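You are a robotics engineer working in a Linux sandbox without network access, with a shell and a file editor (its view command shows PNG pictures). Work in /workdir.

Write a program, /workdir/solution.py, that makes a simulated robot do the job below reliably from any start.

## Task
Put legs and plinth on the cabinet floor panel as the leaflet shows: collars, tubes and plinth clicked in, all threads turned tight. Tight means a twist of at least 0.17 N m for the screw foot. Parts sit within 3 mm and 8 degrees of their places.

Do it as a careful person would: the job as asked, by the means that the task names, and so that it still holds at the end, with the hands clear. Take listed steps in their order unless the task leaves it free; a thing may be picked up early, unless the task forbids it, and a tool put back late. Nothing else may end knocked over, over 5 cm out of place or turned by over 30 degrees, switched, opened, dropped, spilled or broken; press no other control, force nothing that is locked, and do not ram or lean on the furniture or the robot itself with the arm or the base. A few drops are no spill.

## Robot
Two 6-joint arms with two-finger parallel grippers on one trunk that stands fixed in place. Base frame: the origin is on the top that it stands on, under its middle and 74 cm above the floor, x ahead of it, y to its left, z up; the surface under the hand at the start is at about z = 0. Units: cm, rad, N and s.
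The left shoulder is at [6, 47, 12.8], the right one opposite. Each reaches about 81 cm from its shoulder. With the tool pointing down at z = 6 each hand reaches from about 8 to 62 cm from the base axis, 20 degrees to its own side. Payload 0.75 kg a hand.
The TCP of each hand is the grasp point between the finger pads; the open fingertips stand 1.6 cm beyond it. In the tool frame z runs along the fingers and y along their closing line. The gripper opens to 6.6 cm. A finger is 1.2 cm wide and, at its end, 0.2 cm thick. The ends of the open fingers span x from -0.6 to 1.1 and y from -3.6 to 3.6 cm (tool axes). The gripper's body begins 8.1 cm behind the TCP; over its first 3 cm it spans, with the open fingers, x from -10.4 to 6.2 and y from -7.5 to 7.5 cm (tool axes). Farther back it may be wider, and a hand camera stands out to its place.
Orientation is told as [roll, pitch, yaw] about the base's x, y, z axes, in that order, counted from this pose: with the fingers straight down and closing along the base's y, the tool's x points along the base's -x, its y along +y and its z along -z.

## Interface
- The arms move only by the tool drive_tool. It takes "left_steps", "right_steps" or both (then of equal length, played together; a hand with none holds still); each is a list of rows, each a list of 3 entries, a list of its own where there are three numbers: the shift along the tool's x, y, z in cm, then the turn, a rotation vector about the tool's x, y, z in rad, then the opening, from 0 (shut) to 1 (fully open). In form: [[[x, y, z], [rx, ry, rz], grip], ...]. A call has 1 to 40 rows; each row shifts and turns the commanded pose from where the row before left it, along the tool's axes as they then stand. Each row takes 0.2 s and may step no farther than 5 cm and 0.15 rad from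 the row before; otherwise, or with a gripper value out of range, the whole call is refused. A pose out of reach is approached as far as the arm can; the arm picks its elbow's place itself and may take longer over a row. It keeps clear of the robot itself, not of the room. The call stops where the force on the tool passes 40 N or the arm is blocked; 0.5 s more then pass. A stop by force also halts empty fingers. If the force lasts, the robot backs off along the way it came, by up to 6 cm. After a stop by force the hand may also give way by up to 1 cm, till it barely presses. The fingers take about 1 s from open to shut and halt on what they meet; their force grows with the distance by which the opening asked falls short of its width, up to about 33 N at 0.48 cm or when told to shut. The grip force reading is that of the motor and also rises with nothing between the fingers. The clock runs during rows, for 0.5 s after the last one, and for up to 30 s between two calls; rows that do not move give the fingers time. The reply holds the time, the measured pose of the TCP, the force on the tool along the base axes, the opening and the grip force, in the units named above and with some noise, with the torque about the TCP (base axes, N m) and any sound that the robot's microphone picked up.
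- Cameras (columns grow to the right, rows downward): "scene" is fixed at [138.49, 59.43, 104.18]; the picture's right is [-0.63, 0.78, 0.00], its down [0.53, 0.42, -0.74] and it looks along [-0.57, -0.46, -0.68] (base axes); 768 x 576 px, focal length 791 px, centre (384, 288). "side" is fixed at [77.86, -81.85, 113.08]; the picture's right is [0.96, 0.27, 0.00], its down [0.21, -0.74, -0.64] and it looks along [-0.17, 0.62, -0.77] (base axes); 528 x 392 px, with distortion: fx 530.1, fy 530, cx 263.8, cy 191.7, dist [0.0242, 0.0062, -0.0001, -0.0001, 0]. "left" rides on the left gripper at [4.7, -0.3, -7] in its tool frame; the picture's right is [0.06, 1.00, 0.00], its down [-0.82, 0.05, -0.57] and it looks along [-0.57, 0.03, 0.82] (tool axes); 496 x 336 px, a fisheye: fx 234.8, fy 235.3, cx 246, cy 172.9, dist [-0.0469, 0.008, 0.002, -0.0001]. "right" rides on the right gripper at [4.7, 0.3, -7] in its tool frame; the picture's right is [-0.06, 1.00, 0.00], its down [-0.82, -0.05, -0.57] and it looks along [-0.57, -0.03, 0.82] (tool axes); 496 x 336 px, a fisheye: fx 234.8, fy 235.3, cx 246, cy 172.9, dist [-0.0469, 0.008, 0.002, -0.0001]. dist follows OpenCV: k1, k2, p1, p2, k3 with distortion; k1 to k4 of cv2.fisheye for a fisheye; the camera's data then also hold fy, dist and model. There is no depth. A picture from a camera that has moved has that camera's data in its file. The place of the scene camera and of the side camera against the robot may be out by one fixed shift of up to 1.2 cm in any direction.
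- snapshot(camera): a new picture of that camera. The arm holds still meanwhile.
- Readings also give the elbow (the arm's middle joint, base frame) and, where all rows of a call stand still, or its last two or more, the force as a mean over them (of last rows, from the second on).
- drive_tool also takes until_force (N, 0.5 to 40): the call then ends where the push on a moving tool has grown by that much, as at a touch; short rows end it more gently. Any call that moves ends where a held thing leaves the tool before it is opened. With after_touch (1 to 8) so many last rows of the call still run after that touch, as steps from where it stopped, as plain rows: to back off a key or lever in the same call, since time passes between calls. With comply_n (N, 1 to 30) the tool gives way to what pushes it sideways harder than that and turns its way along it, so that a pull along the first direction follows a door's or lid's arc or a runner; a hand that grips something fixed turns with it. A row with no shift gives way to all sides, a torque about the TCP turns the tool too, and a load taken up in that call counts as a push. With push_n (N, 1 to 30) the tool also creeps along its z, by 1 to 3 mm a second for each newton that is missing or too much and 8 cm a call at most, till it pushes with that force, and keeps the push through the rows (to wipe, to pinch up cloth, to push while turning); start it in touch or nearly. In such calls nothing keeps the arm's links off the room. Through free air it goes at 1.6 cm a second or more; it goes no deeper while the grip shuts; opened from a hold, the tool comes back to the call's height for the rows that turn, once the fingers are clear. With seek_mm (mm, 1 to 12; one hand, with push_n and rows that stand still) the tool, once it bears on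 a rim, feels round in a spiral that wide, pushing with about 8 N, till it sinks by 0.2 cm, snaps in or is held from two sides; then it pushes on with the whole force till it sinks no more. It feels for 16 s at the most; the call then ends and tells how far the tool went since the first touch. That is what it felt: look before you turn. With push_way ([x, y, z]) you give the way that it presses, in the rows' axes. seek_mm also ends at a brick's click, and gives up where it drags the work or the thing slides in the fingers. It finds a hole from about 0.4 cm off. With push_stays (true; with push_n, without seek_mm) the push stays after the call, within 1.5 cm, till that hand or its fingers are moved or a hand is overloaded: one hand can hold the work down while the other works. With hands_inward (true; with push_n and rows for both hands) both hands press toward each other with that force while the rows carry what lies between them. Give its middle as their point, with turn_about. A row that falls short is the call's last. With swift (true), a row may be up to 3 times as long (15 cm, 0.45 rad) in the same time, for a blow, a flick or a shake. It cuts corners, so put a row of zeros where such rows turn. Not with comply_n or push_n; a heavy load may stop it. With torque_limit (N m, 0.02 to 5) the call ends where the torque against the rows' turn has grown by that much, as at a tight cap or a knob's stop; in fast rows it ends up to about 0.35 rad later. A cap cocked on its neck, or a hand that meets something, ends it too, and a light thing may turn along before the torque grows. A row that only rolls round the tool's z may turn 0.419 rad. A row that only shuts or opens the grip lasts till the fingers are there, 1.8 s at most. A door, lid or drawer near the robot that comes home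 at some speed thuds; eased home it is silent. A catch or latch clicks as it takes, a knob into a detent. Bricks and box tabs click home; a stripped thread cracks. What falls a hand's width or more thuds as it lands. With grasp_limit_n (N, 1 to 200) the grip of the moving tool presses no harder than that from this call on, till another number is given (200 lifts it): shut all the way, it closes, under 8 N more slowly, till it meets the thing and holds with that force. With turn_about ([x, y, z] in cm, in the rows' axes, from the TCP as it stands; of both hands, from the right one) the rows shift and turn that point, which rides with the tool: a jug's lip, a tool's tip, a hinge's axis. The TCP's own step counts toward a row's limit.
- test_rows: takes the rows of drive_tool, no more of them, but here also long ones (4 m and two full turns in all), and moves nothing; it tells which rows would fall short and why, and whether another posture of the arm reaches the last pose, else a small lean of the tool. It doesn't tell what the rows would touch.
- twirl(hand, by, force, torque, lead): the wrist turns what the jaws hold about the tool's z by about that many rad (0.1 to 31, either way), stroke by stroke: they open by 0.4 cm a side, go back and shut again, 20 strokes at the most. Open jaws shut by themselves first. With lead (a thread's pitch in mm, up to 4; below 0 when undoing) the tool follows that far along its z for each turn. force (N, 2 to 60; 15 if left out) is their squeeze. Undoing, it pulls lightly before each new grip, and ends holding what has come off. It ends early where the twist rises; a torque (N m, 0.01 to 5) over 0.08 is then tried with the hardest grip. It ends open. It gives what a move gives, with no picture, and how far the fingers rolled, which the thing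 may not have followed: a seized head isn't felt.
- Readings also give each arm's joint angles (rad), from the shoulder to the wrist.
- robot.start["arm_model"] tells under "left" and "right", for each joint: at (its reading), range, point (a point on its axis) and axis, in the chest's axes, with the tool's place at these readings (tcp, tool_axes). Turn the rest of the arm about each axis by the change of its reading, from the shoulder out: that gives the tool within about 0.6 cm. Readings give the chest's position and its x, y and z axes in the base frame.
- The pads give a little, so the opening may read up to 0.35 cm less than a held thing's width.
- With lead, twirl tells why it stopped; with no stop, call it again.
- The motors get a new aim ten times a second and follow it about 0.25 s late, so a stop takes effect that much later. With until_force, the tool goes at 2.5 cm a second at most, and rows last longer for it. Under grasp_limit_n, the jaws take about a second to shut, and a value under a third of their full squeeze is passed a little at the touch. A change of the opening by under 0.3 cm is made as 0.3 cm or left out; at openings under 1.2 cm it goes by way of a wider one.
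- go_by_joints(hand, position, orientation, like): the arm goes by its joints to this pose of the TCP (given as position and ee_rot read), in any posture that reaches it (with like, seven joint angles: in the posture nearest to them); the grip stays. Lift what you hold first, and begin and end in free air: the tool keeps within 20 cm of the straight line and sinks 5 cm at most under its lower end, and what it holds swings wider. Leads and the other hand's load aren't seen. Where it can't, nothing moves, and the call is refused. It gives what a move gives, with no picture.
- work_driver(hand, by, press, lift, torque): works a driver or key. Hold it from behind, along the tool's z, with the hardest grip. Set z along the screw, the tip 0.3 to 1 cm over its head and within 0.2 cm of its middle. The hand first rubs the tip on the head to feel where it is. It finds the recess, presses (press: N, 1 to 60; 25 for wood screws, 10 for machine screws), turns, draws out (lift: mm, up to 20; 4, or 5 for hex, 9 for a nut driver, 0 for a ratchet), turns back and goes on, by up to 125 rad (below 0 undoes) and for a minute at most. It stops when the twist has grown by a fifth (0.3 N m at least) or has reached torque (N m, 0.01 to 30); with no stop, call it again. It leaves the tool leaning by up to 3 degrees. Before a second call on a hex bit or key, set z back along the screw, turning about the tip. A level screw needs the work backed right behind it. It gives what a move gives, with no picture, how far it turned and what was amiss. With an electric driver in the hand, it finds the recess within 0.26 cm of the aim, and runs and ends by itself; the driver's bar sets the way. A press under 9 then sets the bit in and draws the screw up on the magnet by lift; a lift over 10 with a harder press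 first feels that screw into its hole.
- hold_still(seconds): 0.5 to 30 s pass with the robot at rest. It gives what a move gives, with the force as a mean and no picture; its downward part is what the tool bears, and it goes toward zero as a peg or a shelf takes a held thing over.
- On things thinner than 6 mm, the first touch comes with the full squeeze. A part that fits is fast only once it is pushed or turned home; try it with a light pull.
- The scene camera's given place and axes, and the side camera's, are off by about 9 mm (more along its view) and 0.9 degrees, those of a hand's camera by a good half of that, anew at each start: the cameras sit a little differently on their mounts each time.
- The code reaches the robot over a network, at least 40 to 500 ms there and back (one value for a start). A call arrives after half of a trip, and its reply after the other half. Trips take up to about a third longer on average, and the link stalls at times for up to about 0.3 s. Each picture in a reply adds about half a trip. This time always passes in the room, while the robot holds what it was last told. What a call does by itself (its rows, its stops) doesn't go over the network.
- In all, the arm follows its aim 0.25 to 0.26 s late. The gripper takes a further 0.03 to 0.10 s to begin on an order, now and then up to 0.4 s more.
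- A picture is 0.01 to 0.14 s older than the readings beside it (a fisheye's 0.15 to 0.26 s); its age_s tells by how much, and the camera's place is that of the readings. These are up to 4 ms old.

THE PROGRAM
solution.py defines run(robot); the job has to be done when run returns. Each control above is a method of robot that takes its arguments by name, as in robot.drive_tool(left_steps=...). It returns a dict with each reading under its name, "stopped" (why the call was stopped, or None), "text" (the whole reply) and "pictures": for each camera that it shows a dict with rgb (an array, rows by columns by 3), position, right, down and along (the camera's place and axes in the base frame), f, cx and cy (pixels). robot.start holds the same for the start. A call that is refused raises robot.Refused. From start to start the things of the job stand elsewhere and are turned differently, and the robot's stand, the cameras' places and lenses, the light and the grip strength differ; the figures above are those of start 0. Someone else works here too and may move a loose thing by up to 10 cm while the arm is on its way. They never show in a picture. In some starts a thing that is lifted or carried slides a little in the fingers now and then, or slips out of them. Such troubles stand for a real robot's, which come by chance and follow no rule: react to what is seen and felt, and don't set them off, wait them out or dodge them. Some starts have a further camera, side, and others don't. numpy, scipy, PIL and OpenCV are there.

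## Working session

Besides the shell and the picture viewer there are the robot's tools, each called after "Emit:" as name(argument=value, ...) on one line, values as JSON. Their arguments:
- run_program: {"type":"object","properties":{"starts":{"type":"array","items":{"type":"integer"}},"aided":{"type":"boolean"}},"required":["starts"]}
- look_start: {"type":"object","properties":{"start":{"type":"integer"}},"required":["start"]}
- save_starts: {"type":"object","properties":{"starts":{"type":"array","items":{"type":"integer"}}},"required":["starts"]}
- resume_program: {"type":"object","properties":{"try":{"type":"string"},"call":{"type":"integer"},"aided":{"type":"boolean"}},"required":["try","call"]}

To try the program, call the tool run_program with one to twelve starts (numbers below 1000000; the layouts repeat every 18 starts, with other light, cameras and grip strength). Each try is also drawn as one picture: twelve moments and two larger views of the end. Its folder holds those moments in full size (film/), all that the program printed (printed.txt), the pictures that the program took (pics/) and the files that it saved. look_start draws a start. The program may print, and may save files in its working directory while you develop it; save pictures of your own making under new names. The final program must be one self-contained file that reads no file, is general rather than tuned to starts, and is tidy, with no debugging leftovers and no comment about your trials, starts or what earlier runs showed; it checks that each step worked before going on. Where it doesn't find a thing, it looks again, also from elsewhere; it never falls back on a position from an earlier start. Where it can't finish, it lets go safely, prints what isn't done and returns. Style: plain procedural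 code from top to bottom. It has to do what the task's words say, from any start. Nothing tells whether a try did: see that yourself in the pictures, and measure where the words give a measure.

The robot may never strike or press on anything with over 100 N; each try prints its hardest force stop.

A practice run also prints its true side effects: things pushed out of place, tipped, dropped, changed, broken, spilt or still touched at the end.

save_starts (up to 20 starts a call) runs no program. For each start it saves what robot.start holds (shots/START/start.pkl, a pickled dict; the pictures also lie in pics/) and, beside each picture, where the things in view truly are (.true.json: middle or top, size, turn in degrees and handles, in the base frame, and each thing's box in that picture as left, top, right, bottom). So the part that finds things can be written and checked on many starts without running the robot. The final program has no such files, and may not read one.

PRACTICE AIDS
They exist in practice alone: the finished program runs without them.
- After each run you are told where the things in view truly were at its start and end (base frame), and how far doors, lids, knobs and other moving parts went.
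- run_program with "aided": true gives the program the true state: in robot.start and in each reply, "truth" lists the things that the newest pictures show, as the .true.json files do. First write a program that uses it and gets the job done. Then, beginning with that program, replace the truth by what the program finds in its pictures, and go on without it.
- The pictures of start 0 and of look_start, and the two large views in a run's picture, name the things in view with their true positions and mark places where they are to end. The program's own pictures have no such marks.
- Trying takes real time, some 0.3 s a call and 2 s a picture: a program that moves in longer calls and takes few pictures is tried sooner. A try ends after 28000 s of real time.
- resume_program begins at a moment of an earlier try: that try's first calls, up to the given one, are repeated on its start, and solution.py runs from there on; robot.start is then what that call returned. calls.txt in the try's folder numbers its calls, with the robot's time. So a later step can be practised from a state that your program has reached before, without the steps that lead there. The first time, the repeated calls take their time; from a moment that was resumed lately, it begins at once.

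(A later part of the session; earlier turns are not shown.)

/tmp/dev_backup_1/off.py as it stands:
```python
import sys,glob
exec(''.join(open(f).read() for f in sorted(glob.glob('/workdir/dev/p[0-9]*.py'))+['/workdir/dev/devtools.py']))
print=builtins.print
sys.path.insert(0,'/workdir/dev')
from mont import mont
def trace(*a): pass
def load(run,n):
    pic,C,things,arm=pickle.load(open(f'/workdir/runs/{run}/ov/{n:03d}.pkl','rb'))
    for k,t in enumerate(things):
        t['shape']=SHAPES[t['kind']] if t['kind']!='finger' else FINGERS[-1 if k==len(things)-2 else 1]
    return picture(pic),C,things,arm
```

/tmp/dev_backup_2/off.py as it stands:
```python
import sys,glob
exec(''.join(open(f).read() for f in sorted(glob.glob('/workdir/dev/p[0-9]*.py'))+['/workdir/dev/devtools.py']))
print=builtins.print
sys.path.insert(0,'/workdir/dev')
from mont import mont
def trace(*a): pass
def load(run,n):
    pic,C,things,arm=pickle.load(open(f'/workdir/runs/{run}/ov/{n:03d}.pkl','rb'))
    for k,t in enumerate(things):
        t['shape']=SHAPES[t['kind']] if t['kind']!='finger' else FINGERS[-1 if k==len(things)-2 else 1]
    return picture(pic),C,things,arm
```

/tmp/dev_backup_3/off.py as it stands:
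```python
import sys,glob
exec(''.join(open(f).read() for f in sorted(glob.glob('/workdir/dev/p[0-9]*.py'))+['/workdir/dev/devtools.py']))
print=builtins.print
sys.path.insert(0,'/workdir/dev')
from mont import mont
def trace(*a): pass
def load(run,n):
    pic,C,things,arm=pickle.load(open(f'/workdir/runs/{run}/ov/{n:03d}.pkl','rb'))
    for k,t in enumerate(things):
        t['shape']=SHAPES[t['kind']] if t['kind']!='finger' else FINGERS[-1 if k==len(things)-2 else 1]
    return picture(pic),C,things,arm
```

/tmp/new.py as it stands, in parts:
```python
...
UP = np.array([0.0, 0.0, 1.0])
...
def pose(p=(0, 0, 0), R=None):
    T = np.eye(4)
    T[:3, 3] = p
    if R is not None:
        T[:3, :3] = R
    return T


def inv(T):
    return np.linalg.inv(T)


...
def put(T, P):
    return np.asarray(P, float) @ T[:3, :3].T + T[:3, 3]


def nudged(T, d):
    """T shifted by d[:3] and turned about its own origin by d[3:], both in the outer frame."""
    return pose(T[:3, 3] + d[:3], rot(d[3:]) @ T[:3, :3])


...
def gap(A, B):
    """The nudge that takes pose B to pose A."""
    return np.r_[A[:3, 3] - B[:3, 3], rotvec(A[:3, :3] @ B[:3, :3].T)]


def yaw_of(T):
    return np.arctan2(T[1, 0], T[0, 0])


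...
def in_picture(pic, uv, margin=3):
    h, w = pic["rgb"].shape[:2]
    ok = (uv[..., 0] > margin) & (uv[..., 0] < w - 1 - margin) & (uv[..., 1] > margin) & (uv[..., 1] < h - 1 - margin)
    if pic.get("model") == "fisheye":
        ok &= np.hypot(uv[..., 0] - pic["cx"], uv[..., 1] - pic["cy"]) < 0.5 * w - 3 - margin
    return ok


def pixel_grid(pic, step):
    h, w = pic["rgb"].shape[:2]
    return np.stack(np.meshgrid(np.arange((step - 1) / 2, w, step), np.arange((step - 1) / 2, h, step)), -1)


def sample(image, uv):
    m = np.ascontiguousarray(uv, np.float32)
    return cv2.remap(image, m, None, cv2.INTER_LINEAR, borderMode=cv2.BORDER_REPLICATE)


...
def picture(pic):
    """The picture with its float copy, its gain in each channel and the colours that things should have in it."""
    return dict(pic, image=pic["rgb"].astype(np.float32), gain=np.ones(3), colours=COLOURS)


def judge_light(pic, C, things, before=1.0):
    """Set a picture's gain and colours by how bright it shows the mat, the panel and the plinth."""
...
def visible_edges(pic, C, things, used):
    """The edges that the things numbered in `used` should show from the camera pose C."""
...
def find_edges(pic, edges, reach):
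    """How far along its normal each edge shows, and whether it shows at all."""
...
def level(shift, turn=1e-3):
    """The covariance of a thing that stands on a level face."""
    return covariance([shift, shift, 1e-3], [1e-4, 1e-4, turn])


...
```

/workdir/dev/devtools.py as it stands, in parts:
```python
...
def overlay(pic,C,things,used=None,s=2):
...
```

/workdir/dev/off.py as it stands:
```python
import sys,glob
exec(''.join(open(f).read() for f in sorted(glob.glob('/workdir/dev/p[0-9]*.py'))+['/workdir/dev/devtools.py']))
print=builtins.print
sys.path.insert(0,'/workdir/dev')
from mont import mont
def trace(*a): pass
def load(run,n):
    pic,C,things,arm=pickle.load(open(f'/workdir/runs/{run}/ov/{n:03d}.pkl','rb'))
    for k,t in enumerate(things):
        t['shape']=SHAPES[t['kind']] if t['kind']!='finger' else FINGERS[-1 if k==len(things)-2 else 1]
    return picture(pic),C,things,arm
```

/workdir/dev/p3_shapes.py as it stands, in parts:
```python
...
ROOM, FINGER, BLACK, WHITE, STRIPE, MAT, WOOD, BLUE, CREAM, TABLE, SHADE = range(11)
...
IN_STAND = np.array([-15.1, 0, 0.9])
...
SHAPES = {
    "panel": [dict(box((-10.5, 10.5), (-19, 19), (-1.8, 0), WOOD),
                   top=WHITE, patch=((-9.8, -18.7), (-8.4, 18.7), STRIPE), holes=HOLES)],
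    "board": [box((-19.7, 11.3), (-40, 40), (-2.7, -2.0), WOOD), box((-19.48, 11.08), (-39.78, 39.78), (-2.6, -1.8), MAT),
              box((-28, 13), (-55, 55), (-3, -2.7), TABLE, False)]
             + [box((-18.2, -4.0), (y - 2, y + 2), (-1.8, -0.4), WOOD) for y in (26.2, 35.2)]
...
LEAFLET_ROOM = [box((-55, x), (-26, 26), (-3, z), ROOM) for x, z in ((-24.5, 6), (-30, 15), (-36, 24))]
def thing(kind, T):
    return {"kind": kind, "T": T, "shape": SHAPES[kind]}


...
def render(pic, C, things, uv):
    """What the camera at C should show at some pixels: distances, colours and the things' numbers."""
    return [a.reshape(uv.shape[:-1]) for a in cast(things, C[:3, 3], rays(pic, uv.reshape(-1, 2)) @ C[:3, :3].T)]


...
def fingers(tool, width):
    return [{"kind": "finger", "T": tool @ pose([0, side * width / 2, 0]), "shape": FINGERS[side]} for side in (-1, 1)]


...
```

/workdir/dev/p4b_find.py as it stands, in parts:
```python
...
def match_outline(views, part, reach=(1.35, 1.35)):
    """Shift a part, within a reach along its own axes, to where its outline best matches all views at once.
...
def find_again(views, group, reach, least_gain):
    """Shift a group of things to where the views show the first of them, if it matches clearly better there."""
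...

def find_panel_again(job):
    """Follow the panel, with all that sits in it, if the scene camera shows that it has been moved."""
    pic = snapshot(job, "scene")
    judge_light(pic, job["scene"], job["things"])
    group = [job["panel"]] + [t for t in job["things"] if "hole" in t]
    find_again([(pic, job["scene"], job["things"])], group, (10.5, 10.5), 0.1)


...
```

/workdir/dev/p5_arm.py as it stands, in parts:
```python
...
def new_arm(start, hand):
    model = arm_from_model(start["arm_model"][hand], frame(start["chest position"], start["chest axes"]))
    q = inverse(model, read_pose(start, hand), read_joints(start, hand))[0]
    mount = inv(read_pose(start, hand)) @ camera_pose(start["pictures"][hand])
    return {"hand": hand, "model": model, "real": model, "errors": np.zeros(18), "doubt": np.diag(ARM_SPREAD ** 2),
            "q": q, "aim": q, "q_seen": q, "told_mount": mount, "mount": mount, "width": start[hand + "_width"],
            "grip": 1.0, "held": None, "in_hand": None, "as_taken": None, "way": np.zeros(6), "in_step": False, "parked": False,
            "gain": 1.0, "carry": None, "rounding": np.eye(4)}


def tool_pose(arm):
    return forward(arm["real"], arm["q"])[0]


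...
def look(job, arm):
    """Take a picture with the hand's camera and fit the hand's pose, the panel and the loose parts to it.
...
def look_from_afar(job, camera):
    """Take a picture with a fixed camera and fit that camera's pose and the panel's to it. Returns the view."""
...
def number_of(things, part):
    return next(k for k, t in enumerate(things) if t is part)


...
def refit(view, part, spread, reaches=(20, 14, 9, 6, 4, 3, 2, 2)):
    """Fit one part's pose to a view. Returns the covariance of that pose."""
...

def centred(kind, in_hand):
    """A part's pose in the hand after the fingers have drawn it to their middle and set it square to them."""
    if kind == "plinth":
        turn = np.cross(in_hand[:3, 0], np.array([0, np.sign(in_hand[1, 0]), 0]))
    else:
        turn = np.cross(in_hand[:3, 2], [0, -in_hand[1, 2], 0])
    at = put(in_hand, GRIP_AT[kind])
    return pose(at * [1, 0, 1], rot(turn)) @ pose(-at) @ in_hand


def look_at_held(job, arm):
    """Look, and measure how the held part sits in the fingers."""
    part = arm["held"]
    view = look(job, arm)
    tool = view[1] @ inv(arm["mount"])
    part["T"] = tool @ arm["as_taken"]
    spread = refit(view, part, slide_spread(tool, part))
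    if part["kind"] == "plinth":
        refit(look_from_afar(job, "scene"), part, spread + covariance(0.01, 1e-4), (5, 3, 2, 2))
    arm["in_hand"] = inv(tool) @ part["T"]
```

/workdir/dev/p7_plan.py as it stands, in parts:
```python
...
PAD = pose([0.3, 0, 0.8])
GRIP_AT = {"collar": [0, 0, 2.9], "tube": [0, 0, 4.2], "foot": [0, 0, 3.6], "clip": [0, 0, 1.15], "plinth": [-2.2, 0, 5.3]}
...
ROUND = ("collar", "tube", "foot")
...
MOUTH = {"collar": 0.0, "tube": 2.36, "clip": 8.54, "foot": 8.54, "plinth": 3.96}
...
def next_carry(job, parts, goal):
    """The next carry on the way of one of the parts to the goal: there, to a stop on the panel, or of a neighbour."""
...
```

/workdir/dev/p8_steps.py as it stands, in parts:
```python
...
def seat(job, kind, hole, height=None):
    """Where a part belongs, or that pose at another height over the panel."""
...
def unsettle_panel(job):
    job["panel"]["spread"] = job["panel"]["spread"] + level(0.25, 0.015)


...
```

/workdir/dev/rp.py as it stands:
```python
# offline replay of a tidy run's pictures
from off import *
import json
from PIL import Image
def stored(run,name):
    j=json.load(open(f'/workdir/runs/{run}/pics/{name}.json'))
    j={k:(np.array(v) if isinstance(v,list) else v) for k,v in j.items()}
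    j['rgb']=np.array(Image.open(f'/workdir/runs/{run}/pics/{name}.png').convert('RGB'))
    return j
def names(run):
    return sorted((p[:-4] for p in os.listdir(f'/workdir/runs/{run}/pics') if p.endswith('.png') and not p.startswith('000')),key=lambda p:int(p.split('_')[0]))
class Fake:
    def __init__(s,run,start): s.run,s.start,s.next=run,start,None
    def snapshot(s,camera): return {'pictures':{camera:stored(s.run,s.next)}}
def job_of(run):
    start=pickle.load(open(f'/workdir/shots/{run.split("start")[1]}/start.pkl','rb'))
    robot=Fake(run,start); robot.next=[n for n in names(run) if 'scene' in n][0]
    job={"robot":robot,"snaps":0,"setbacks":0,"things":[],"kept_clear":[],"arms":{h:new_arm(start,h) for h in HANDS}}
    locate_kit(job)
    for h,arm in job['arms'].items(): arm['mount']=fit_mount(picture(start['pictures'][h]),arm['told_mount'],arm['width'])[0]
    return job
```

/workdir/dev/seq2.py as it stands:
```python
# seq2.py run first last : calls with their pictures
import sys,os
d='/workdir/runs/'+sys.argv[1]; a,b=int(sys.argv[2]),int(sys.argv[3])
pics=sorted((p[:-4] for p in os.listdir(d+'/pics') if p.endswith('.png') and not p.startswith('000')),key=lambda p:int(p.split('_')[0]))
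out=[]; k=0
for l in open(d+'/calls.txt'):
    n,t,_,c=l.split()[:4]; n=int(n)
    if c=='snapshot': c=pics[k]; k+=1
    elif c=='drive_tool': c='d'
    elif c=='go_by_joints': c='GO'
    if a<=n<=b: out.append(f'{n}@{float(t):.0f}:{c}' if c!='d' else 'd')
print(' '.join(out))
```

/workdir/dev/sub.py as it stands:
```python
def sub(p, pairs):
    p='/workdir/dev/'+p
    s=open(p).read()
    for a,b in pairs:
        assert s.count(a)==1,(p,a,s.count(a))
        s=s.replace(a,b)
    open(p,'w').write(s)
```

View /tmp/v.png

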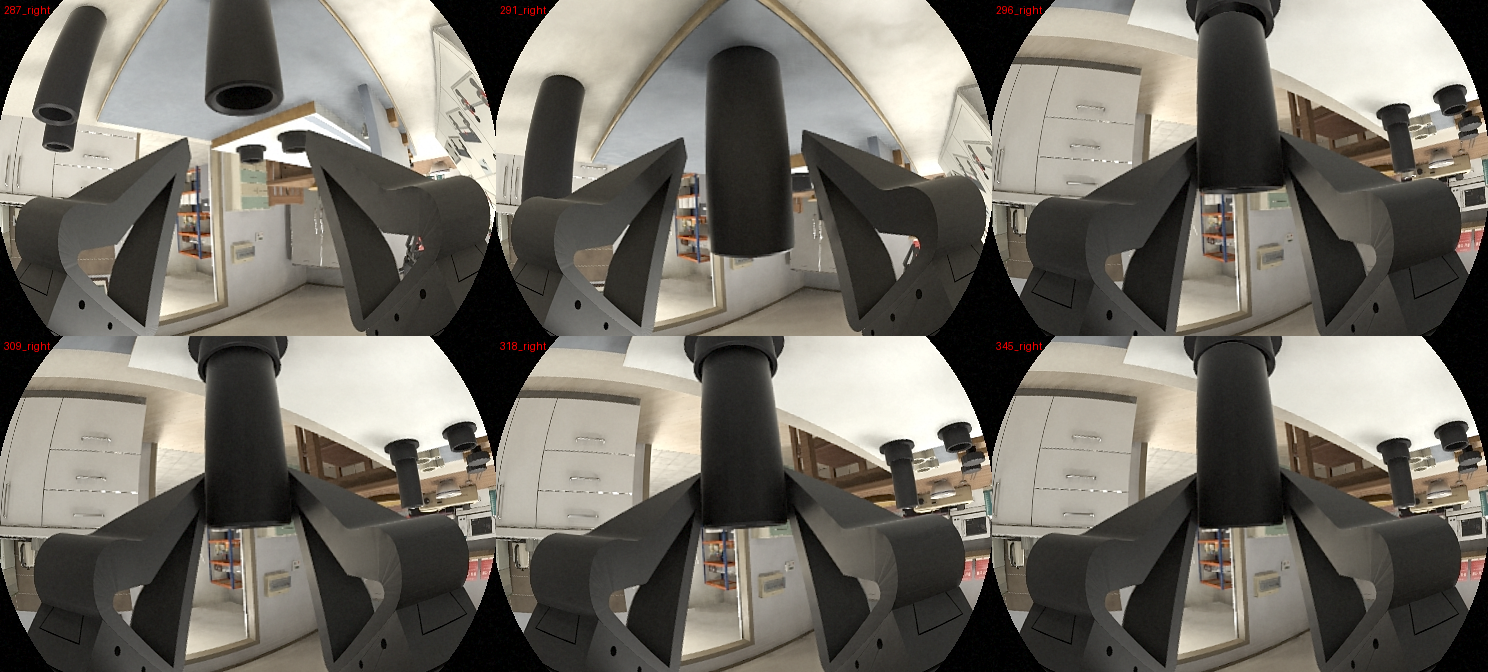

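```bash
cd /workdir; cat > dev/t50.py <<'E'
from off import *
import time
def slide_scores(view, part):
    pic, C, things = view
    uv, slides = pixel_grid(pic, 4), np.arange(-20, 11) * 0.2
    depth, colour, _ = render(pic, C, [t for t in things if t is not part], uv)
    black = np.clip((82 - sample(pic["image"] / pic["gain"], uv).mean(2)) / 24, 0, 1)
    votes = (black - 0.5) * in_picture(pic, uv) * ~np.isin(colour, (BLACK, FINGER))
    return slides, np.array([votes[render(pic, C, [dict(part, T=part["T"] @ pose(s * UP))], uv)[0] < depth].sum() for s in slides])
if __name__=='__main__':
  out=[]
  runs=[r for r in sorted(os.listdir('/workdir/runs')) if os.path.isdir(f'/workdir/runs/{r}/ov') and int(r[:3])>=29]
  for run in runs[int(sys.argv[1])::2]:
    for f in sorted(glob.glob(f'/workdir/runs/{run}/ov/*_refit.jpg')):
        n=int(os.path.basename(f)[:3]); pic,C,things,arm=load(run,n)
        held=[t for t in things if t.get('held') and t['kind'] in ROUND]
        if not held or pic['rgb'].shape[1]!=496: continue
        s,sc=slide_scores((pic,C,things),held[0])
        k=sc.argmax(); tilt=np.degrees(np.arcsin(-C[2,2]))
        out.append((run,n,held[0]['kind'],tilt,s,sc))
  pickle.dump(out,open(f'/tmp/sl{sys.argv[1]}.pkl','wb'))
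E
cd dev; ls ../runs/*/ov -d | wc -l; time (timeout 280 python3 t50.py 0 & timeout 280 python3 t50.py 1; wait); python3 - <<'E'
import pickle,numpy as np
o=pickle.load(open('/tmp/sl0.pkl','rb'))+pickle.load(open('/tmp/sl1.pkl','rb'))
print(len(o))
for kind in('collar','tube','foot'):
    x=[r for r in o if r[2]==kind]
    best=np.array([r[4][r[5].argmax()] for r in x]); gain=np.array([r[5].max()-r[5][19:22].max() for r in x])
    print(kind,len(x),np.unique(best.round(1),return_counts=True))
    print(' false gains',[(r[0],r[1],round(b,1),round(g,1)) for r,b,g in zip(x,best,gain) if g>2][:20])
    for d in(3,5,10):
        g=np.array([r[5][19:22].max()-r[5][19+d:22+d].max() for r in x]); print(' gain if slid by',d*.2,np.percentile(g,[0,2,10,50,90]).round(1))
E
```

```text
117
856
collar 278 (array([0.]), array([278]))
 false gains []
 gain if slid by 0.6000000000000001 [ 9.  16.7 26.3 48.  66.2]
 gain if slid by 1.0 [ 32.6  52.3  72.  102.5 143.8]
 gain if slid by 2.0 [ 99.6 149.  188.  253.4 340.5]
tube 396 (array([-0.2,  0. ,  0.2,  0.4,  0.6,  0.8,  1. ,  1.2,  1.4,  1.6,  1.8,
        2. ]), array([  8, 316,  17,   3,   6,   4,   7,   7,  12,   7,   5,   4]))
 false gains [('031_start2016', 65, np.float64(1.4), np.float64(57.0)), ('031_start2021', 67, np.float64(1.8), np.float64(66.5)), ('031_start2026', 63, np.float64(1.6), np.float64(71.4)), ('031_start2026', 80, np.float64(1.4), np.float64(3.2)), ('031_start2028', 60, np.float64(1.2), np.float64(67.6)), ('031_start2028', 77, np.float64(1.0), np.float64(9.3)), ('031_start2032', 63, np.float64(2.0), np.float64(35.0)), ('032_start17', 62, np.float64(1.2), np.float64(91.0)), ('032_start17', 94, np.float64(0.6), np.float64(26.3)), ('032_start2023', 79, np.float64(1.6), np.float64(65.5)), ('032_start4', 72, np.float64(0.6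), np.float64(6.6)), ('032_start4', 109, np.float64(0.6), np.float64(7.0)), ('032_start8', 64, np.float64(1.6), np.float64(59.9)), ('033_start14', 57, np.float64(0.8), np.float64(36.0)), ('034_start19', 42, np.float64(0.4), np.float64(3.9)), ('034_start22', 50, np.float64(0.6), np.float64(27.0)), ('036_start3605', 62, np.float64(1.6), np.float64(44.4)), ('036_start3605', 67, np.float64(2.0), np.float64(45.1)), ('036_start3615', 62, np.float64(1.4), np.float64(75.9)), ('036_start3615', 77, np.float64(1.0), np.float64(12.2))]
 gain if slid by 0.6000000000000001 [-57.9 -40.3  -3.6  26.1  42.7]
 gain if slid by 1.0 [-102.4  -67.7  -11.4   56.2   86.7]
 gain if slid by 2.0 [-111.9  -56.8   21.6  133.7  197.8]
foot 182 (array([-0.2,  0. ]), array([  1, 181]))
 false gains []
 gain if slid by 0.6000000000000001 [16.7 19.  23.6 40.5 58.8]
 gain if slid by 1.0 [ 46.6  55.9  63.5  97.8 135.1]
 gain if slid by 2.0 [133.2 166.4 189.8 251.1 320.5]
real	0m36.126s
user	1m2.410s
sys	0m1.175s
```

```bash
cd /workdir/dev; python3 - <<'E'
from off import *
ims=[cv2.resize(cv2.imread(f'/workdir/runs/{r}/ov/{n:03d}_refit.jpg'),(496,336)) for r,n in (('031_start2016',65),('031_start2021',67),('031_start2026',63),('032_start17',62),('036_start3605',62),('034_start22',50))]
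cv2.imwrite('/tmp/v.png',np.vstack([np.hstack(ims[:3]),np.hstack(ims[3:])]))
E
```

```text
(no output)
```

View /tmp/v.png

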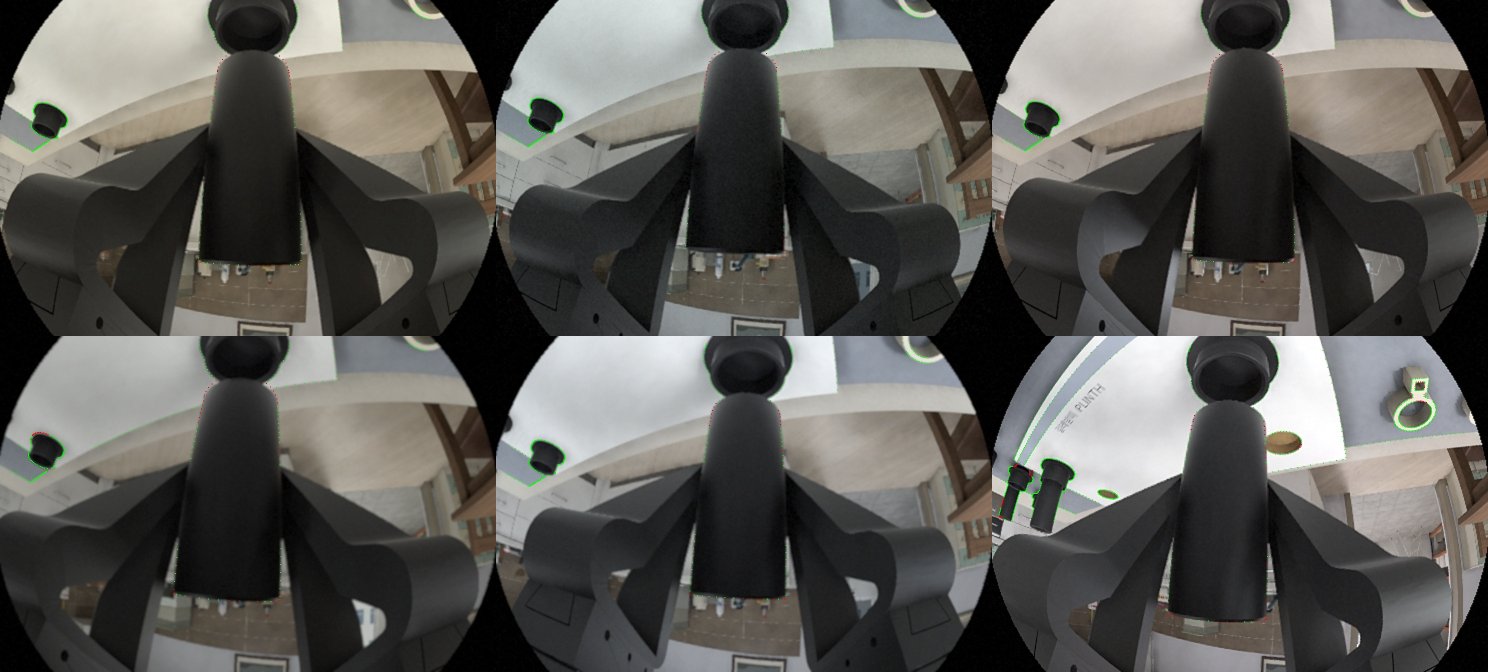

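```bash
cd /workdir; cat > dev/t50.py <<'E'
from off import *
import time
def slide_scores(view, part):
    pic, C, things = view
    k, slides, scores = number_of(things, part), np.arange(-16, 17) * 0.15, []
    for s in slides:
        edges = visible_edges(pic, C, things[:k] + [dict(part, T=part["T"] @ pose(s * UP))] + things[k + 1:], [k])
        scores.append((find_edges(pic, edges, 3)[1] @ edges["weight"],edges['weight'].sum()) if len(edges["uv"]) else (0,0))
    return slides, np.array(scores)
if __name__=='__main__':
  out=[]
  runs=[r for r in sorted(os.listdir('/workdir/runs')) if os.path.isdir(f'/workdir/runs/{r}/ov') and int(r[:3])>=29]
  for run in runs[int(sys.argv[1])::2]:
    for f in sorted(glob.glob(f'/workdir/runs/{run}/ov/*_refit.jpg')):
        n=int(os.path.basename(f)[:3]); pic,C,things,arm=load(run,n)
        held=[t for t in things if t.get('held')]
        if not held or pic['rgb'].shape[1]!=496 or held[0]['kind'] not in('tube','plinth') and n%3: continue
        t0=time.time(); s,sc=slide_scores((pic,C,things),held[0])
        out.append((run,n,held[0]['kind'],time.time()-t0,s,sc))
  pickle.dump(out,open(f'/tmp/sl{sys.argv[1]}.pkl','wb'))
E
cd dev; time (OMP_NUM_THREADS=1 timeout 400 python3 t50.py 0 & OMP_NUM_THREADS=1 timeout 400 python3 t50.py 1; wait); cat > t51.py <<'E'
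import pickle,numpy as np
o=pickle.load(open('/tmp/sl0.pkl','rb'))+pickle.load(open('/tmp/sl1.pkl','rb'))
print(len(o),np.mean([r[3] for r in o]))
for a in (0,.3,.5):
  print('alpha',a)
  for kind in('collar','tube','foot','clip','plinth'):
    x=[r for r in o if r[2]==kind]; S=np.array([r[5][:,0]-a*r[5][:,1] for r in x]); s=x[0][4]
    mid=S[:,14:19].max(1); rest=np.delete(S,range(14,19),1).max(1)
    print(' ',kind,len(x),'true peak over the best other',np.percentile(mid-rest,[0,1,2,5,10,50,90]).round(1),' over 1cm',np.percentile(mid-S[:,21:26].max(1),[0,2,10,50]).round(1),'2cm',np.percentile(mid-S[:,27:32].max(1),[0,2,10,50]).round(1))
E
python3 t51.py
```

```text
931 0.24555966856656347
alpha 0
  collar 120 true peak over the best other [35.1 35.1 35.1 37.  39.  46.  57. ]  over 1cm [39.1 42.2 48.  54. ] 2cm [45.8 50.5 55.  61. ]
  tube 396 true peak over the best other [-6.8 -5.8 -5.  -0.4  1.8 17.  25.9]  over 1cm [-5.8 -0.   4.4 18. ] 2cm [-6.8 -0.4  4.9 19. ]
  foot 64 true peak over the best other [15.  16.3 17.3 20.4 21.6 40.  49. ]  over 1cm [21.  23.3 27.3 45.7] 2cm [25.  27.5 32.5 52.2]
  clip 140 true peak over the best other [  0.    7.8  12.1  20.6  27.6  54.  100.1]  over 1cm [12.  19.6 32.4 67.7] 2cm [16.  22.3 38.4 76.3]
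  plinth 211 true peak over the best other [-9.5 -6.3 -6.  -5.5 -3.7 -0.1  2.2]  over 1cm [-6.3 -5.6 -2.   6. ] 2cm [-9.5 -3.   0.   6. ]
alpha 0.3
  collar 120 true peak over the best other [32.9 33.7 34.2 35.5 38.8 46.3 55.8]  over 1cm [35.3 41.1 46.7 52.7] 2cm [37.5 39.9 44.7 55.7]
  tube 396 true peak over the best other [-3.6 -2.2 -0.8  1.9  3.8 14.4 23.8]  over 1cm [-3.6  2.6  6.3 17.4] 2cm [-1.8  2.5  7.5 17.1]
  foot 64 true peak over the best other [15.3 17.4 18.6 19.5 21.9 37.4 48. ]  over 1cm [19.4 22.5 26.4 42. ] 2cm [28.3 29.5 32.3 51.6]
  clip 140 true peak over the best other [-4.1 -1.6 -0.7  7.7 13.7 48.6 99. ]  over 1cm [ 7.9 10.6 23.1 60.7] 2cm [-3.6  1.8 16.8 53.5]
  plinth 211 true peak over the best other [-11.1 -10.3 -10.2  -9.1  -6.8  -0.7   2.1]  over 1cm [-10.3  -9.7  -5.9   1.6] 2cm [-11.1  -7.7  -5.3   0.6]
alpha 0.5
  collar 120 true peak over the best other [28.1 29.7 31.2 32.9 35.7 45.5 50.5]  over 1cm [28.1 37.9 45.5 51.5] 2cm [29.3 31.6 36.4 52.5]
  tube 396 true peak over the best other [-1.9 -1.  -0.   1.9  3.9 11.5 22.5]  over 1cm [-1.9  2.7  7.1 17.2] 2cm [ 0.6  3.5  6.  16.3]
  foot 64 true peak over the best other [12.  14.2 15.5 19.6 21.  32.8 47.5]  over 1cm [12.  17.3 26.3 36.7] 2cm [26.5 29.2 32.3 50.7]
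  clip 140 true peak over the best other [-22.5 -20.7 -17.   -9.2  -3.1  29.7  91.8]  over 1cm [-5.6 -2.7 12.7 58.7] 2cm [-22.5 -14.6  -0.6  38.9]
  plinth 211 true peak over the best other [-15.9 -13.8 -13.3 -11.9 -10.7  -4.    1. ]  over 1cm [-13.4 -11.9  -8.9  -1. ] 2cm [-15.9 -13.3  -9.5  -3.1]
real	1m58.301s
user	3m26.328s
sys	0m1.489s
```

```bash
cd /workdir/dev; cat sub.py; python3 - <<'E'
from sub import sub
sub('p5_arm.py',[('''def centred(kind, in_hand):''','''def follow_slide(view, part):
    """Move a held part along its axis, if clearly more of its outline shows where it would be after a longer slide."""
    pic, C, things = view
    k, slides, scores = number_of(things, part), np.arange(-26, 11) * 0.15, []
    for slide in slides:
        edges = visible_edges(pic, C, things[:k] + [dict(part, T=part["T"] @ pose(slide * UP))] + things[k + 1:], [k])
        scores.append((find_edges(pic, edges, 3)[1] - 0.3) @ edges["weight"] if len(edges["uv"]) else 0)
    trace("slide", None, part["kind"], slides[np.argmax(scores)], max(scores) - np.max(np.array(scores)[np.abs(slides) < 0.35]))
    if max(scores) > np.array(scores)[np.abs(slides) < 0.35].max() + 5:
        part["T"] = part["T"] @ pose(slides[np.argmax(scores)] * UP)
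        print(f"A {part['kind']} has slid in the fingers.")


def centred(kind, in_hand):'''),
('''    part["T"] = tool @ arm["as_taken"]
''','''    part["T"] = tool @ arm["as_taken"]
    if part["kind"] in ROUND:
        follow_slide(view, part)
''')])
E
cat > t52.py <<'E'
from rp import *
import off
def tr(what,arm,*a):
    if what=='slide': print('   slide',*a)
off.trace=tr; off.print=print
def snap(job,camera): return picture(job['robot'].snapshot(camera)['pictures'][camera])
off.snapshot=snap
run='045_start9012'; job=job_of(run); R=job['robot']; arm=job['arms']['right']
job['panel']['spread']=level(1,.04)
for h in range(4): job['things'].append(dict(thing('collar',seat(job,'collar',h)),hole=h))
job['things'].append(dict(thing('tube',seat(job,'tube',3)),hole=3))
for n in ('017_right','019_right'):
    keep=job['things']; job['things']=keep[:3]; R.next=n; look(job,arm); job['things']=keep
arm['width']=5.1; R.next='287_right'; look(job,arm); R.next='291_right'; view=look(job,arm)
tool=view[1]@inv(arm['mount']); p=put(tool@PAD,[0,0,0]); tube=thing('tube',pose([p[0],p[1],.9])); job['things'].append(tube)
refit((view[0],view[1],job['things']+view[2][-2:]),tube,level(.4)); print(tube['seen'],p)
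arm['held']=tube; tube['held']=True; arm['in_hand']=arm['as_taken']=centred('tube',inv(tool)@tube['T']); arm['width']=3.25
ims=[]
for n in ('296_right','309_right','359_right','425_right'):
    R.next=n; look_at_held(job,arm); print(n,gap(arm['in_hand'],arm['as_taken']),'tube-seat',gap(tube['T'],seat(job,'tube',1,MOUTH['tube']))[:3])
    pic=snap(job,'right'); C=tool_pose(arm)@arm['mount']; th=job['things']+fingers(tool_pose(arm),3.25); judge_light(pic,C,th); ims.append(cv2.resize(overlay(pic,C,th),(744,504)))
cv2.imwrite('/tmp/v.png',np.vstack([np.hstack(ims[:2]),np.hstack(ims[2:])]))
E
python3 t52.py
```

```text
def sub(p, pairs):
    p='/workdir/dev/'+p
    s=open(p).read()
    for a,b in pairs:
        assert s.count(a)==1,(p,a,s.count(a))
        s=s.replace(a,b)
    open(p,'w').write(s)
[61. 42.] [ 41.28 -30.45   5.32]
   slide tube -2.25 15.574741539819701
A tube has slid in the fingers.
296_right [ 1.61 -0.06  1.53  0.    0.   -0.  ] tube-seat [-0.09 -0.12  0.61]
   slide tube -2.25 11.166832809315931
A tube has slid in the fingers.
309_right [ 1.76 -0.03  1.41  0.    0.03 -0.  ] tube-seat [-0.14  0.11 -0.27]
   slide tube -2.25 17.149226538228337
A tube has slid in the fingers.
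359_right [ 1.75 -0.01  1.39  0.    0.03 -0.  ] tube-seat [ 0.19  0.31 -0.06]
   slide tube -2.1 11.69869627432247
A tube has slid in the fingers.
425_right [ 1.85  0.03  1.06 -0.    0.06  0.  ] tube-seat [-9.72  9.84 -1.28]
```

View /tmp/v.png

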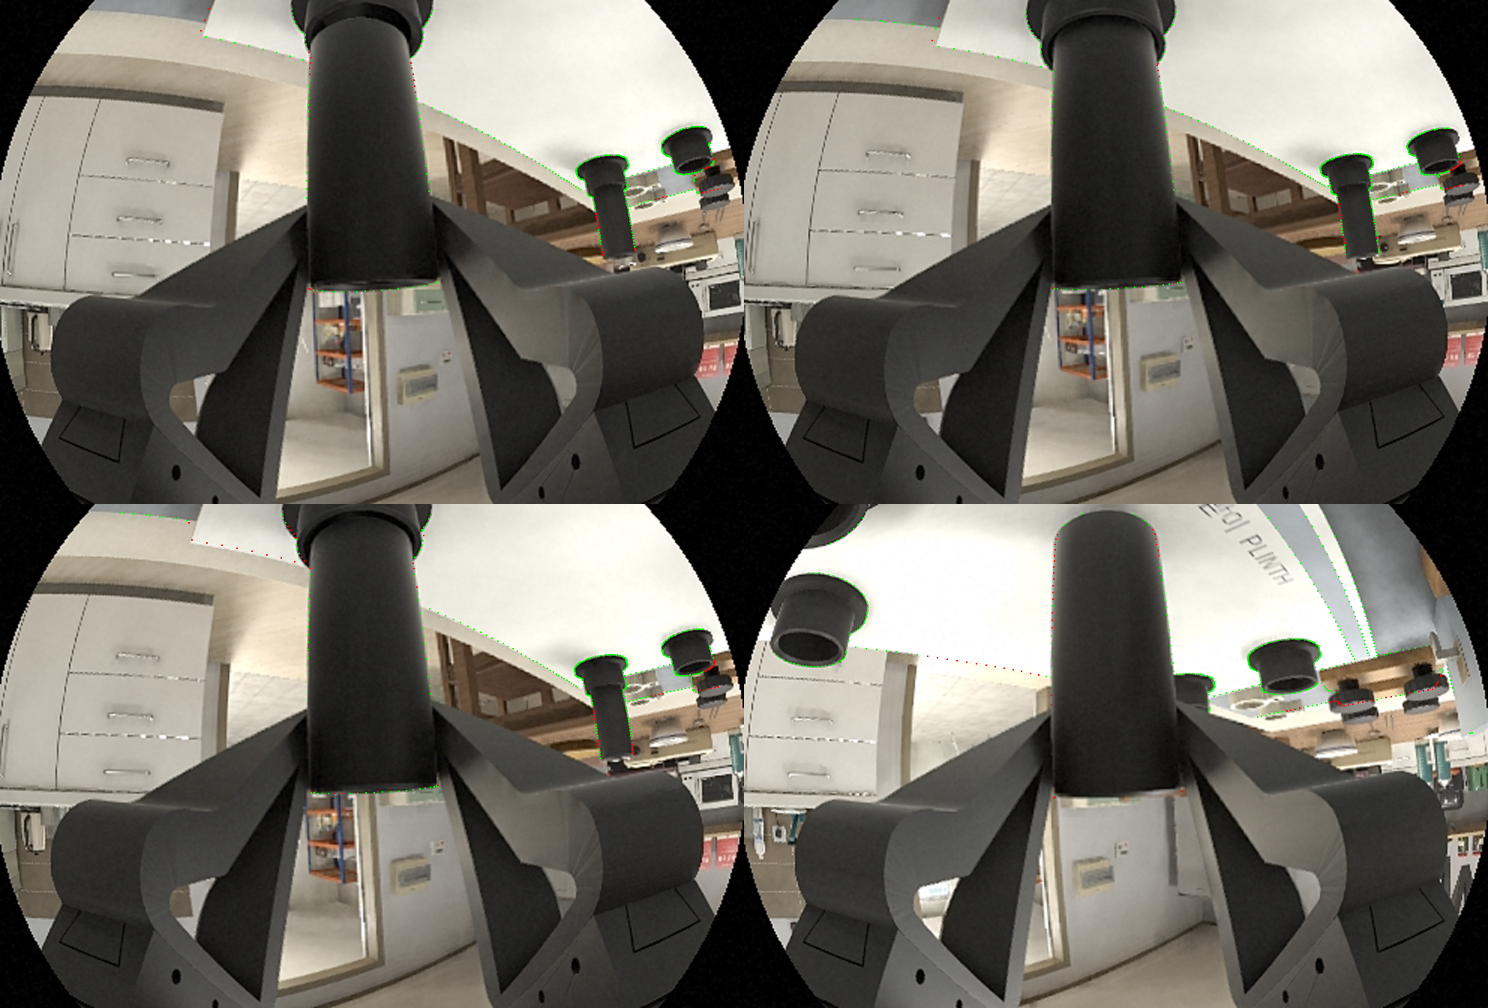

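```bash
cd /workdir/dev; python3 - <<'E'
from sub import sub
s=open('p5_arm.py').read()
a=s.index('def follow_slide'); b=s.index('def centred')
s=s[:a]+'''def slid_by(view, part):
    """How far a held part has slid along its upright, if clearly more of its outline shows there than where it was."""
    pic, C, things = view
    k, slides = number_of(things, part), np.arange(-26, 11) * 0.15
    scores = np.zeros(len(slides))
    for i, slide in enumerate(slides):
        edges = visible_edges(pic, C, things[:k] + [dict(part, T=part["T"] @ pose(slide * UP))] + things[k + 1:], [k])
        scores[i] = (find_edges(pic, edges, 3)[1] - 0.3) @ edges["weight"] if len(edges["uv"]) else 0
    trace("slide", None, part["kind"], slides[scores.argmax()], scores.max() - scores[np.abs(slides) < 0.35].max())
    return slides[scores.argmax()] if scores.max() > scores[np.abs(slides) < 0.35].max() + 5 else 0.0


'''+s[b:]
open('p5_arm.py','w').write(s)
E
cat > t53.py <<'E'
from t50 import *
out=[]
runs=[r for r in sorted(os.listdir('/workdir/runs')) if os.path.isdir(f'/workdir/runs/{r}/ov') and int(r[:3])>=29]
for run in runs:
    for f in sorted(glob.glob(f'/workdir/runs/{run}/ov/*_refit.jpg'))[-40:]:
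        if cv2.imread(f).shape[1]<1200: continue
        n=int(os.path.basename(f)[:3]); pic,C,things,arm=load(run,n)
        held=[t for t in things if t.get('held')]
        if not held or held[0]['kind']!='plinth' or sum(o[0]==run for o in out)>1: continue
        s,sc=slide_scores((pic,C,things),held[0]); out.append((run,n,s,sc))
for a in (0,.3,.5):
    S=np.array([r[3][:,0]-a*r[3][:,1] for r in out]); s=out[0][2]
    print(a,len(out),np.unique(s[S.argmax(1)].round(2),return_counts=True))
    mid=S[:,14:19].max(1); rest=np.delete(S,range(14,19),1).max(1)
    print('  ',np.percentile(mid-rest,[0,1,2,5,10,50,90]).round(1),' over 1cm',np.percentile(mid-S[:,21:26].max(1),[0,2,10,50]).round(1),'2cm',np.percentile(mid-S[:,27:32].max(1),[0,2,10,50]).round(1))
print(np.round(S.mean(0),1))
E
cat > t54.py <<'E'
from off import *
import off
off.trace=lambda *a:None
for f in sorted(glob.glob('/workdir/runs/*/cp_before_plinth0.pkl'))[-40::2]:
    job=pickle.load(open(f,'rb'))
    for t in job['things']: t['shape']=SHAPES[t['kind']]
    job['kept_clear']=[{"kind":"leaflet","T":job['board']['T'],"shape":LEAFLET_ROOM}]
    r=[]
    for z in (5.3,3.9):
        GRIP_AT['plinth'][2]=z
        try:
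            c=next_carry(job,[job['plinth']],seat(job,'plinth',0)); r.append((c['arm']['hand'],round(c['cost'],2),round(c['tilt'],1),round(c['from'],2)))
        except Exception as e: r.append(str(e))
    print(f.split('/')[3],*[tuple(x if isinstance(x,str) else float(x) for x in q) for q in r])
E
(OMP_NUM_THREADS=1 timeout 250 python3 t53.py > /tmp/53.txt 2>&1 &  OMP_NUM_THREADS=1 timeout 250 python3 t54.py; wait); cat /tmp/53.txt; cd ..; cat runs/045_start9002/printed.txt | tail -9; python3 - <<'E'
import os
print(' '.join(sorted((p[:-4] for p in os.listdir('/workdir/runs/045_start9002/pics') if p.endswith('.png')),key=lambda p:int(p.split('_')[0]))[-95:-40]))
E
```

```text
033_start4 ('left', 0.95, 0.5, 4.71) ('left', 3.19, 0.3, 4.71)
034_start1 ('left', 1.29, 0.5, 4.71) ('left', 3.91, 0.4, 4.71)
034_start11 ('left', 1.03, 0.5, 4.71) ('left', 3.41, 0.4, 4.71)
034_start16 ('left', 0.87, 0.5, 4.71) ('left', 2.59, 0.3, 4.71)
034_start21 ('left', 0.88, 0.5, 4.71) ('left', 2.75, 0.3, 4.71)
036_start3600 ('left', 1.41, 0.5, 4.71) ('left', 4.09, 0.4, 4.71)
036_start3606 ('left', 0.91, 0.5, 4.71) ('left', 3.05, 0.3, 4.71)
038_start1 ('left', 1.11, 0.5, 4.71) ('left', 3.48, 0.4, 4.71)
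038_start3600 ('left', 1.35, 0.5, 4.71) ('left', 4.01, 0.4, 4.71)
038_start3606 ('left', 1.11, 0.5, 4.71) ('left', 3.58, 0.4, 4.71)
039_start1 ('left', 1.24, 0.5, 4.71) ('left', 3.82, 0.4, 4.71)
039_start3600 ('left', 1.36, 0.5, 4.71) ('left', 4.03, 0.4, 4.71)
039_start3615 ('left', 1.28, 0.5, 4.71) ('left', 3.91, 0.4, 4.71)
040_start10 ('left', 0.96, 0.5, 4.71) ('left', 3.26, 0.4, 4.71)
040_start3600 ('left', 1.46, 0.5, 4.71) ('left', 4.19, 0.4, 4.71)
040_start3606 ('left', 1.1, 0.5, 4.71) ('left', 3.55, 0.4, 4.71)
041_start1 ('left', 1.21, 0.5, 4.71) ('left', 3.79, 0.4, 4.71)
041_start14 ('left', 1.49, 0.5, 4.71) ('left', 4.33, 0.4, 4.71)
041_start3605 ('left', 0.89, 0.5, 4.71) ('left', 2.83, 0.3, 4.71)
041_start3615 ('left', 1.27, 0.5, 4.71) ('left', 3.9, 0.4, 4.71)
0 83 (array([-1.5 , -0.9 , -0.75, -0.6 , -0.45, -0.3 , -0.15,  0.  ,  0.15,  0.3 ,  0.45,  0.6 ,  0.75,  0.9 ,  1.05,  1.8 ]), array([ 1,  1,  1,  8,  4,  2,  5,  4,  7, 11, 15,  5, 12,  4,  2,  1]))
   [-40.8 -40.6 -34.1 -27.8 -23.7  -1.1   3. ]  over 1cm [-27.1 -24.  -15.2   6.6] 2cm [-12.4   1.    5.5  15.9]
0.3 83 (array([-1.05, -0.9 , -0.75, -0.6 , -0.45, -0.3 , -0.15,  0.  ,  0.15,  0.3 ,  0.45,  0.6 ,  0.75,  0.9 ,  1.05,  1.8 ]), array([ 1,  1,  1,  7,  5,  2,  3,  5,  9, 11, 15,  7, 10,  4,  1,  1]))
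   [-27.1 -26.7 -22.9 -19.2 -15.2  -0.7   2.3]  over 1cm [-16.7 -14.6  -8.5   7.5] 2cm [-10.3   3.    7.5  19.8]
0.5 83 (array([-1.05, -0.9 , -0.75, -0.6 , -0.45, -0.3 , -0.15,  0.  ,  0.15,  0.3 ,  0.45,  0.6 ,  0.75,  0.9 ,  1.8 ]), array([ 1,  1,  1,  6,  5,  2,  5,  6,  8, 10, 17, 10,  7,  3,  1]))
   [-18.1 -17.4 -15.3 -13.1 -10.4  -0.5   2.4]  over 1cm [-11.9 -10.2  -3.8   7.7] 2cm [-8.8  4.   7.  21.6]
[-36.5 -35.8 -35.9 -36.1 -35.2 -34.3 -33.8 -32.8 -30.5 -26.3 -17.   -6.4   8.3  17.8  19.4  19.5  19.7  19.9  19.9  20.1  13.9   6.5   0.6  -5.5  -6.7  -8.   -7.   -8.5 -11.5 -15.2 -17.  -19.4 -20.6]
The foot 1 is down and tight, at a twist of 0.39 N m or more.
The foot 4 is down and tight, at a twist of 0.27 N m or more.
The foot 3 is down and tight, at a twist of 0.41 N m or more.
Setback: a plinth has slipped out of the left hand.
Setback: a plinth is not where it was seen.
Setback: a plinth is not where it was seen.
Setback: a plinth is not where it was seen.
Setback: a plinth is not where it was seen.
Not done: plinth.
755_left 759_left 769_left 772_left 775_left 778_left 781_left 786_left 790_left 794_left 797_left 802_left 806_left 809_left 815_left 819_left 823_left 827_left 830_left 833_left 837_left 841_left 845_left 848_left 853_scene 856_left 858_left 860_left 864_left 880_left 883_left 886_left 889_left 892_left 896_left 899_left 902_left 906_left 909_left 913_left 919_left 923_left 926_left 929_left 934_scene 935_scene 938_right 942_left 945_left 947_left 950_left 958_scene 959_scene 962_left 964_left
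```

```bash
cd /workdir; python3 dev/seq2.py 045_start9002 800 905; cd dev; python3 - <<'E'
from sub import sub
sub('p5_arm.py',[('''    part["T"] = tool @ arm["as_taken"]
    if part["kind"] in ROUND:
        follow_slide(view, part)
''','''    part["T"] = tool @ arm["as_taken"]
    if part["kind"] in ROUND:
        arm["as_taken"] = arm["as_taken"] @ pose(slid_by(view, part) * UP)
        part["T"] = tool @ arm["as_taken"]
''')])
sub('p4b_find.py',[('''def find_panel_again(job):''','''def find_dropped_plinth(job, views):
    """Follow the plinth if it has come to stand elsewhere: on top of its stand or beside it, a little turned."""
    plinth, in_stand = job["plinth"], job["board"]["T"] @ pose(IN_STAND)
    views = [(pic, C, [t for t in things if t is not plinth]) for pic, C, things in views]
    tries = [thing("plinth", nudged(in_stand, np.r_[0, 0, height, UP * yaw]))
             for height in (0, SLOT_DEPTH) for yaw in np.arange(-5, 6) * 0.02]
    scores = [[match_outline(views, t, reach) for reach in ((3.6, 3), (0.3, 3))][-1] for t in tries]
    trace("dropped?", None, np.round(scores, 2), tries[np.argmax(scores)]["T"][:3, 3], match_outline(views, dict(plinth), (0.15, 0.15)))
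    if max(scores) > match_outline(views, dict(plinth), (0.15, 0.15)) + 0.1:
        plinth["T"], plinth["spread"] = tries[np.argmax(scores)]["T"], level(0.3, 0.02)


def find_panel_again(job):''')])
E
cat > t55.py <<'E'
from rp import *
import off,time
def tr(what,arm,*a):
    if what in('dropped?','again?','askew'): print('  ',what,*a)
off.trace=tr; off.print=print
def snap(job,camera): return picture(job['robot'].snapshot(camera)['pictures'][camera])
off.snapshot=snap
run='045_start9002'; job=job_of(run); R=job['robot']
ns=names(run)
for n in ns[2:9]:
    if 'scene' not in n and 'side' not in n: R.next=n; look(job,job['arms'][n.split('_')[1]])
for h in range(4):
    for k in('collar','tube','foot'): job['things'].append(dict(thing(k,seat(job,k,h)),hole=h))
for h in(0,2): job['things'].append(dict(thing('clip',seat(job,'clip',h)),hole=h))
for trio in eval(sys.argv[1]):
    job['panel']['spread']=level(1,.04); job['plinth']['T']=job['board']['T']@pose(IN_STAND); job['plinth'].pop('spread',None)
    views=[]
    for n in trio:
        R.next=n; cam=n.split('_')[1]
        if cam=='scene': views.append(look_from_afar(job,'scene'))
        else:
            job['arms'][cam]['width']=6.6; unsettle_panel(job); views.append(look(job,job['arms'][cam]))
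    t0=time.time(); find_again(views,[job['plinth']],(0.45,10.5),0.02); t1=time.time(); find_dropped_plinth(job,views); print(t1-t0,time.time()-t1)
    print(trio,put(job['plinth']['T'],[-1.2,0,1.9]),np.degrees(yaw_of(job['plinth']['T'])))
ims=[cv2.resize(overlay(*v),(744,530)) for v in views]; ims.append(ims[0]*0)
cv2.imwrite('/tmp/v.png',np.vstack([np.hstack(ims[:2]),np.hstack(ims[2:4])]))
E
```

```text
800@1750:860_left d d d 804@1756:864_left d d d d d d d d d d d d d 818@1774:GO d 820@1777:880_left d d 823@1783:883_left d d 826@1798:886_left d d 829@1813:889_left d d 832@1828:892_left d d 835@1844:896_left d d 838@1859:899_left d d 841@1874:902_left d d d 845@1890:906_left d d 848@1905:909_left d d d 852@1922:913_left d d d d 857@1940:919_left d d d 861@1949:923_left d d 864@1956:926_left d d 867@1965:929_left d d d d 872@1978:934_scene 873@1979:935_scene 874@1981:GO d 876@1985:938_right d 878@1990:GO d 880@1994:942_left 881@1999:GO d 883@2001:945_left d 885@2004:947_left d d 888@2006:950_left d d d d d 894@2014:GO d 896@2018:958_scene 897@2023:959_scene 898@2024:GO d 900@2028:962_left d 902@2032:964_left d 904@2034:GO d
```

```bash
cd /workdir; python3 dev/seq2.py 045_start9002 900 990; cd dev; python3 t55.py "[('935_scene','938_right','942_left')]"
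```

```text
900@2028:962_left d 902@2032:964_left d 904@2034:GO d 906@2038:968_right d 908@2042:970_right d 910@2045:972_scene 911@2046:973_scene 912@2048:GO d 914@2052:976_right d 916@2057:GO d 918@2061:980_left 919@2065:GO d 921@2068:983_left d d 924@2074:986_scene 925@2078:987_scene 926@2079:GO d 928@2082:990_left d 930@2086:992_left d 932@2089:GO d 934@2093:996_right d 936@2097:998_right d 938@2100:1000_scene 939@2101:1001_scene 940@2103:GO d 942@2107:1004_right d 944@2111:GO d 946@2116:1008_left 947@2120:GO d 949@2122:1011_left d d 952@2128:1014_scene 953@2132:1015_scene 954@2134:GO d 956@2137:1018_left d 958@2141:1020_left d 960@2144:GO d 962@2148:1024_right d 964@2152:1026_right d 966@2154:1028_scene 967@2156:1029_scene 968@2157:GO d 970@2161:1032_right d 972@2166:GO d 974@2171:1036_left 975@2175:GO d 977@2178:1039_left d d 980@2183:1042_scene 981@2188:1043_scene 982@2189:GO d 984@2192:1046_left d 986@2196:1048_left d 988@2199:GO d 990@2203:1052_right
   again? plinth -0.0 [0. 0. 0.]
   dropped? [0.32 0.38 0.37 0.42 0.55 0.76 0.56 0.42 0.35 0.37 0.31 0.3  0.27 0.33 0.37 0.48 0.6  0.53 0.4  0.32 0.31 0.27] [43.43  3.65  3.6 ] 0.760879237526227
0.30906200408935547 4.238510370254517
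('935_scene', '938_right', '942_left') [42.23  3.66  5.5 ] -0.09988071427320443
```

```bash
cd /workdir/dev; python3 t55.py "[('973_scene','976_right','980_left'),('1001_scene','1004_right','1008_left')]"
```

```text
   again? plinth 0.027 [-0.  -2.4  0. ]
   dropped? [0.31 0.35 0.36 0.46 0.55 0.5  0.34 0.31 0.29 0.27 0.21 0.32 0.37 0.39 0.44 0.7  0.55 0.47 0.41 0.36 0.29 0.28] [44.91  2.87  5.8 ] 0.49660329629389677
0.3145577907562256 4.282479524612427
('973_scene', '976_right', '980_left') [43.71  2.9   7.7 ] -1.245796304534851
   again? plinth 0.037 [-0.  -2.4  0. ]
   dropped? [0.3  0.33 0.35 0.47 0.56 0.52 0.32 0.33 0.27 0.28 0.2  0.32 0.36 0.37 0.43 0.68 0.61 0.45 0.38 0.34 0.3  0.28] [44.91  2.87  5.8 ] 0.5170066951056717
0.27717018127441406 4.116828203201294
('1001_scene', '1004_right', '1008_left') [43.71  2.9   7.7 ] -1.245796304534851
```

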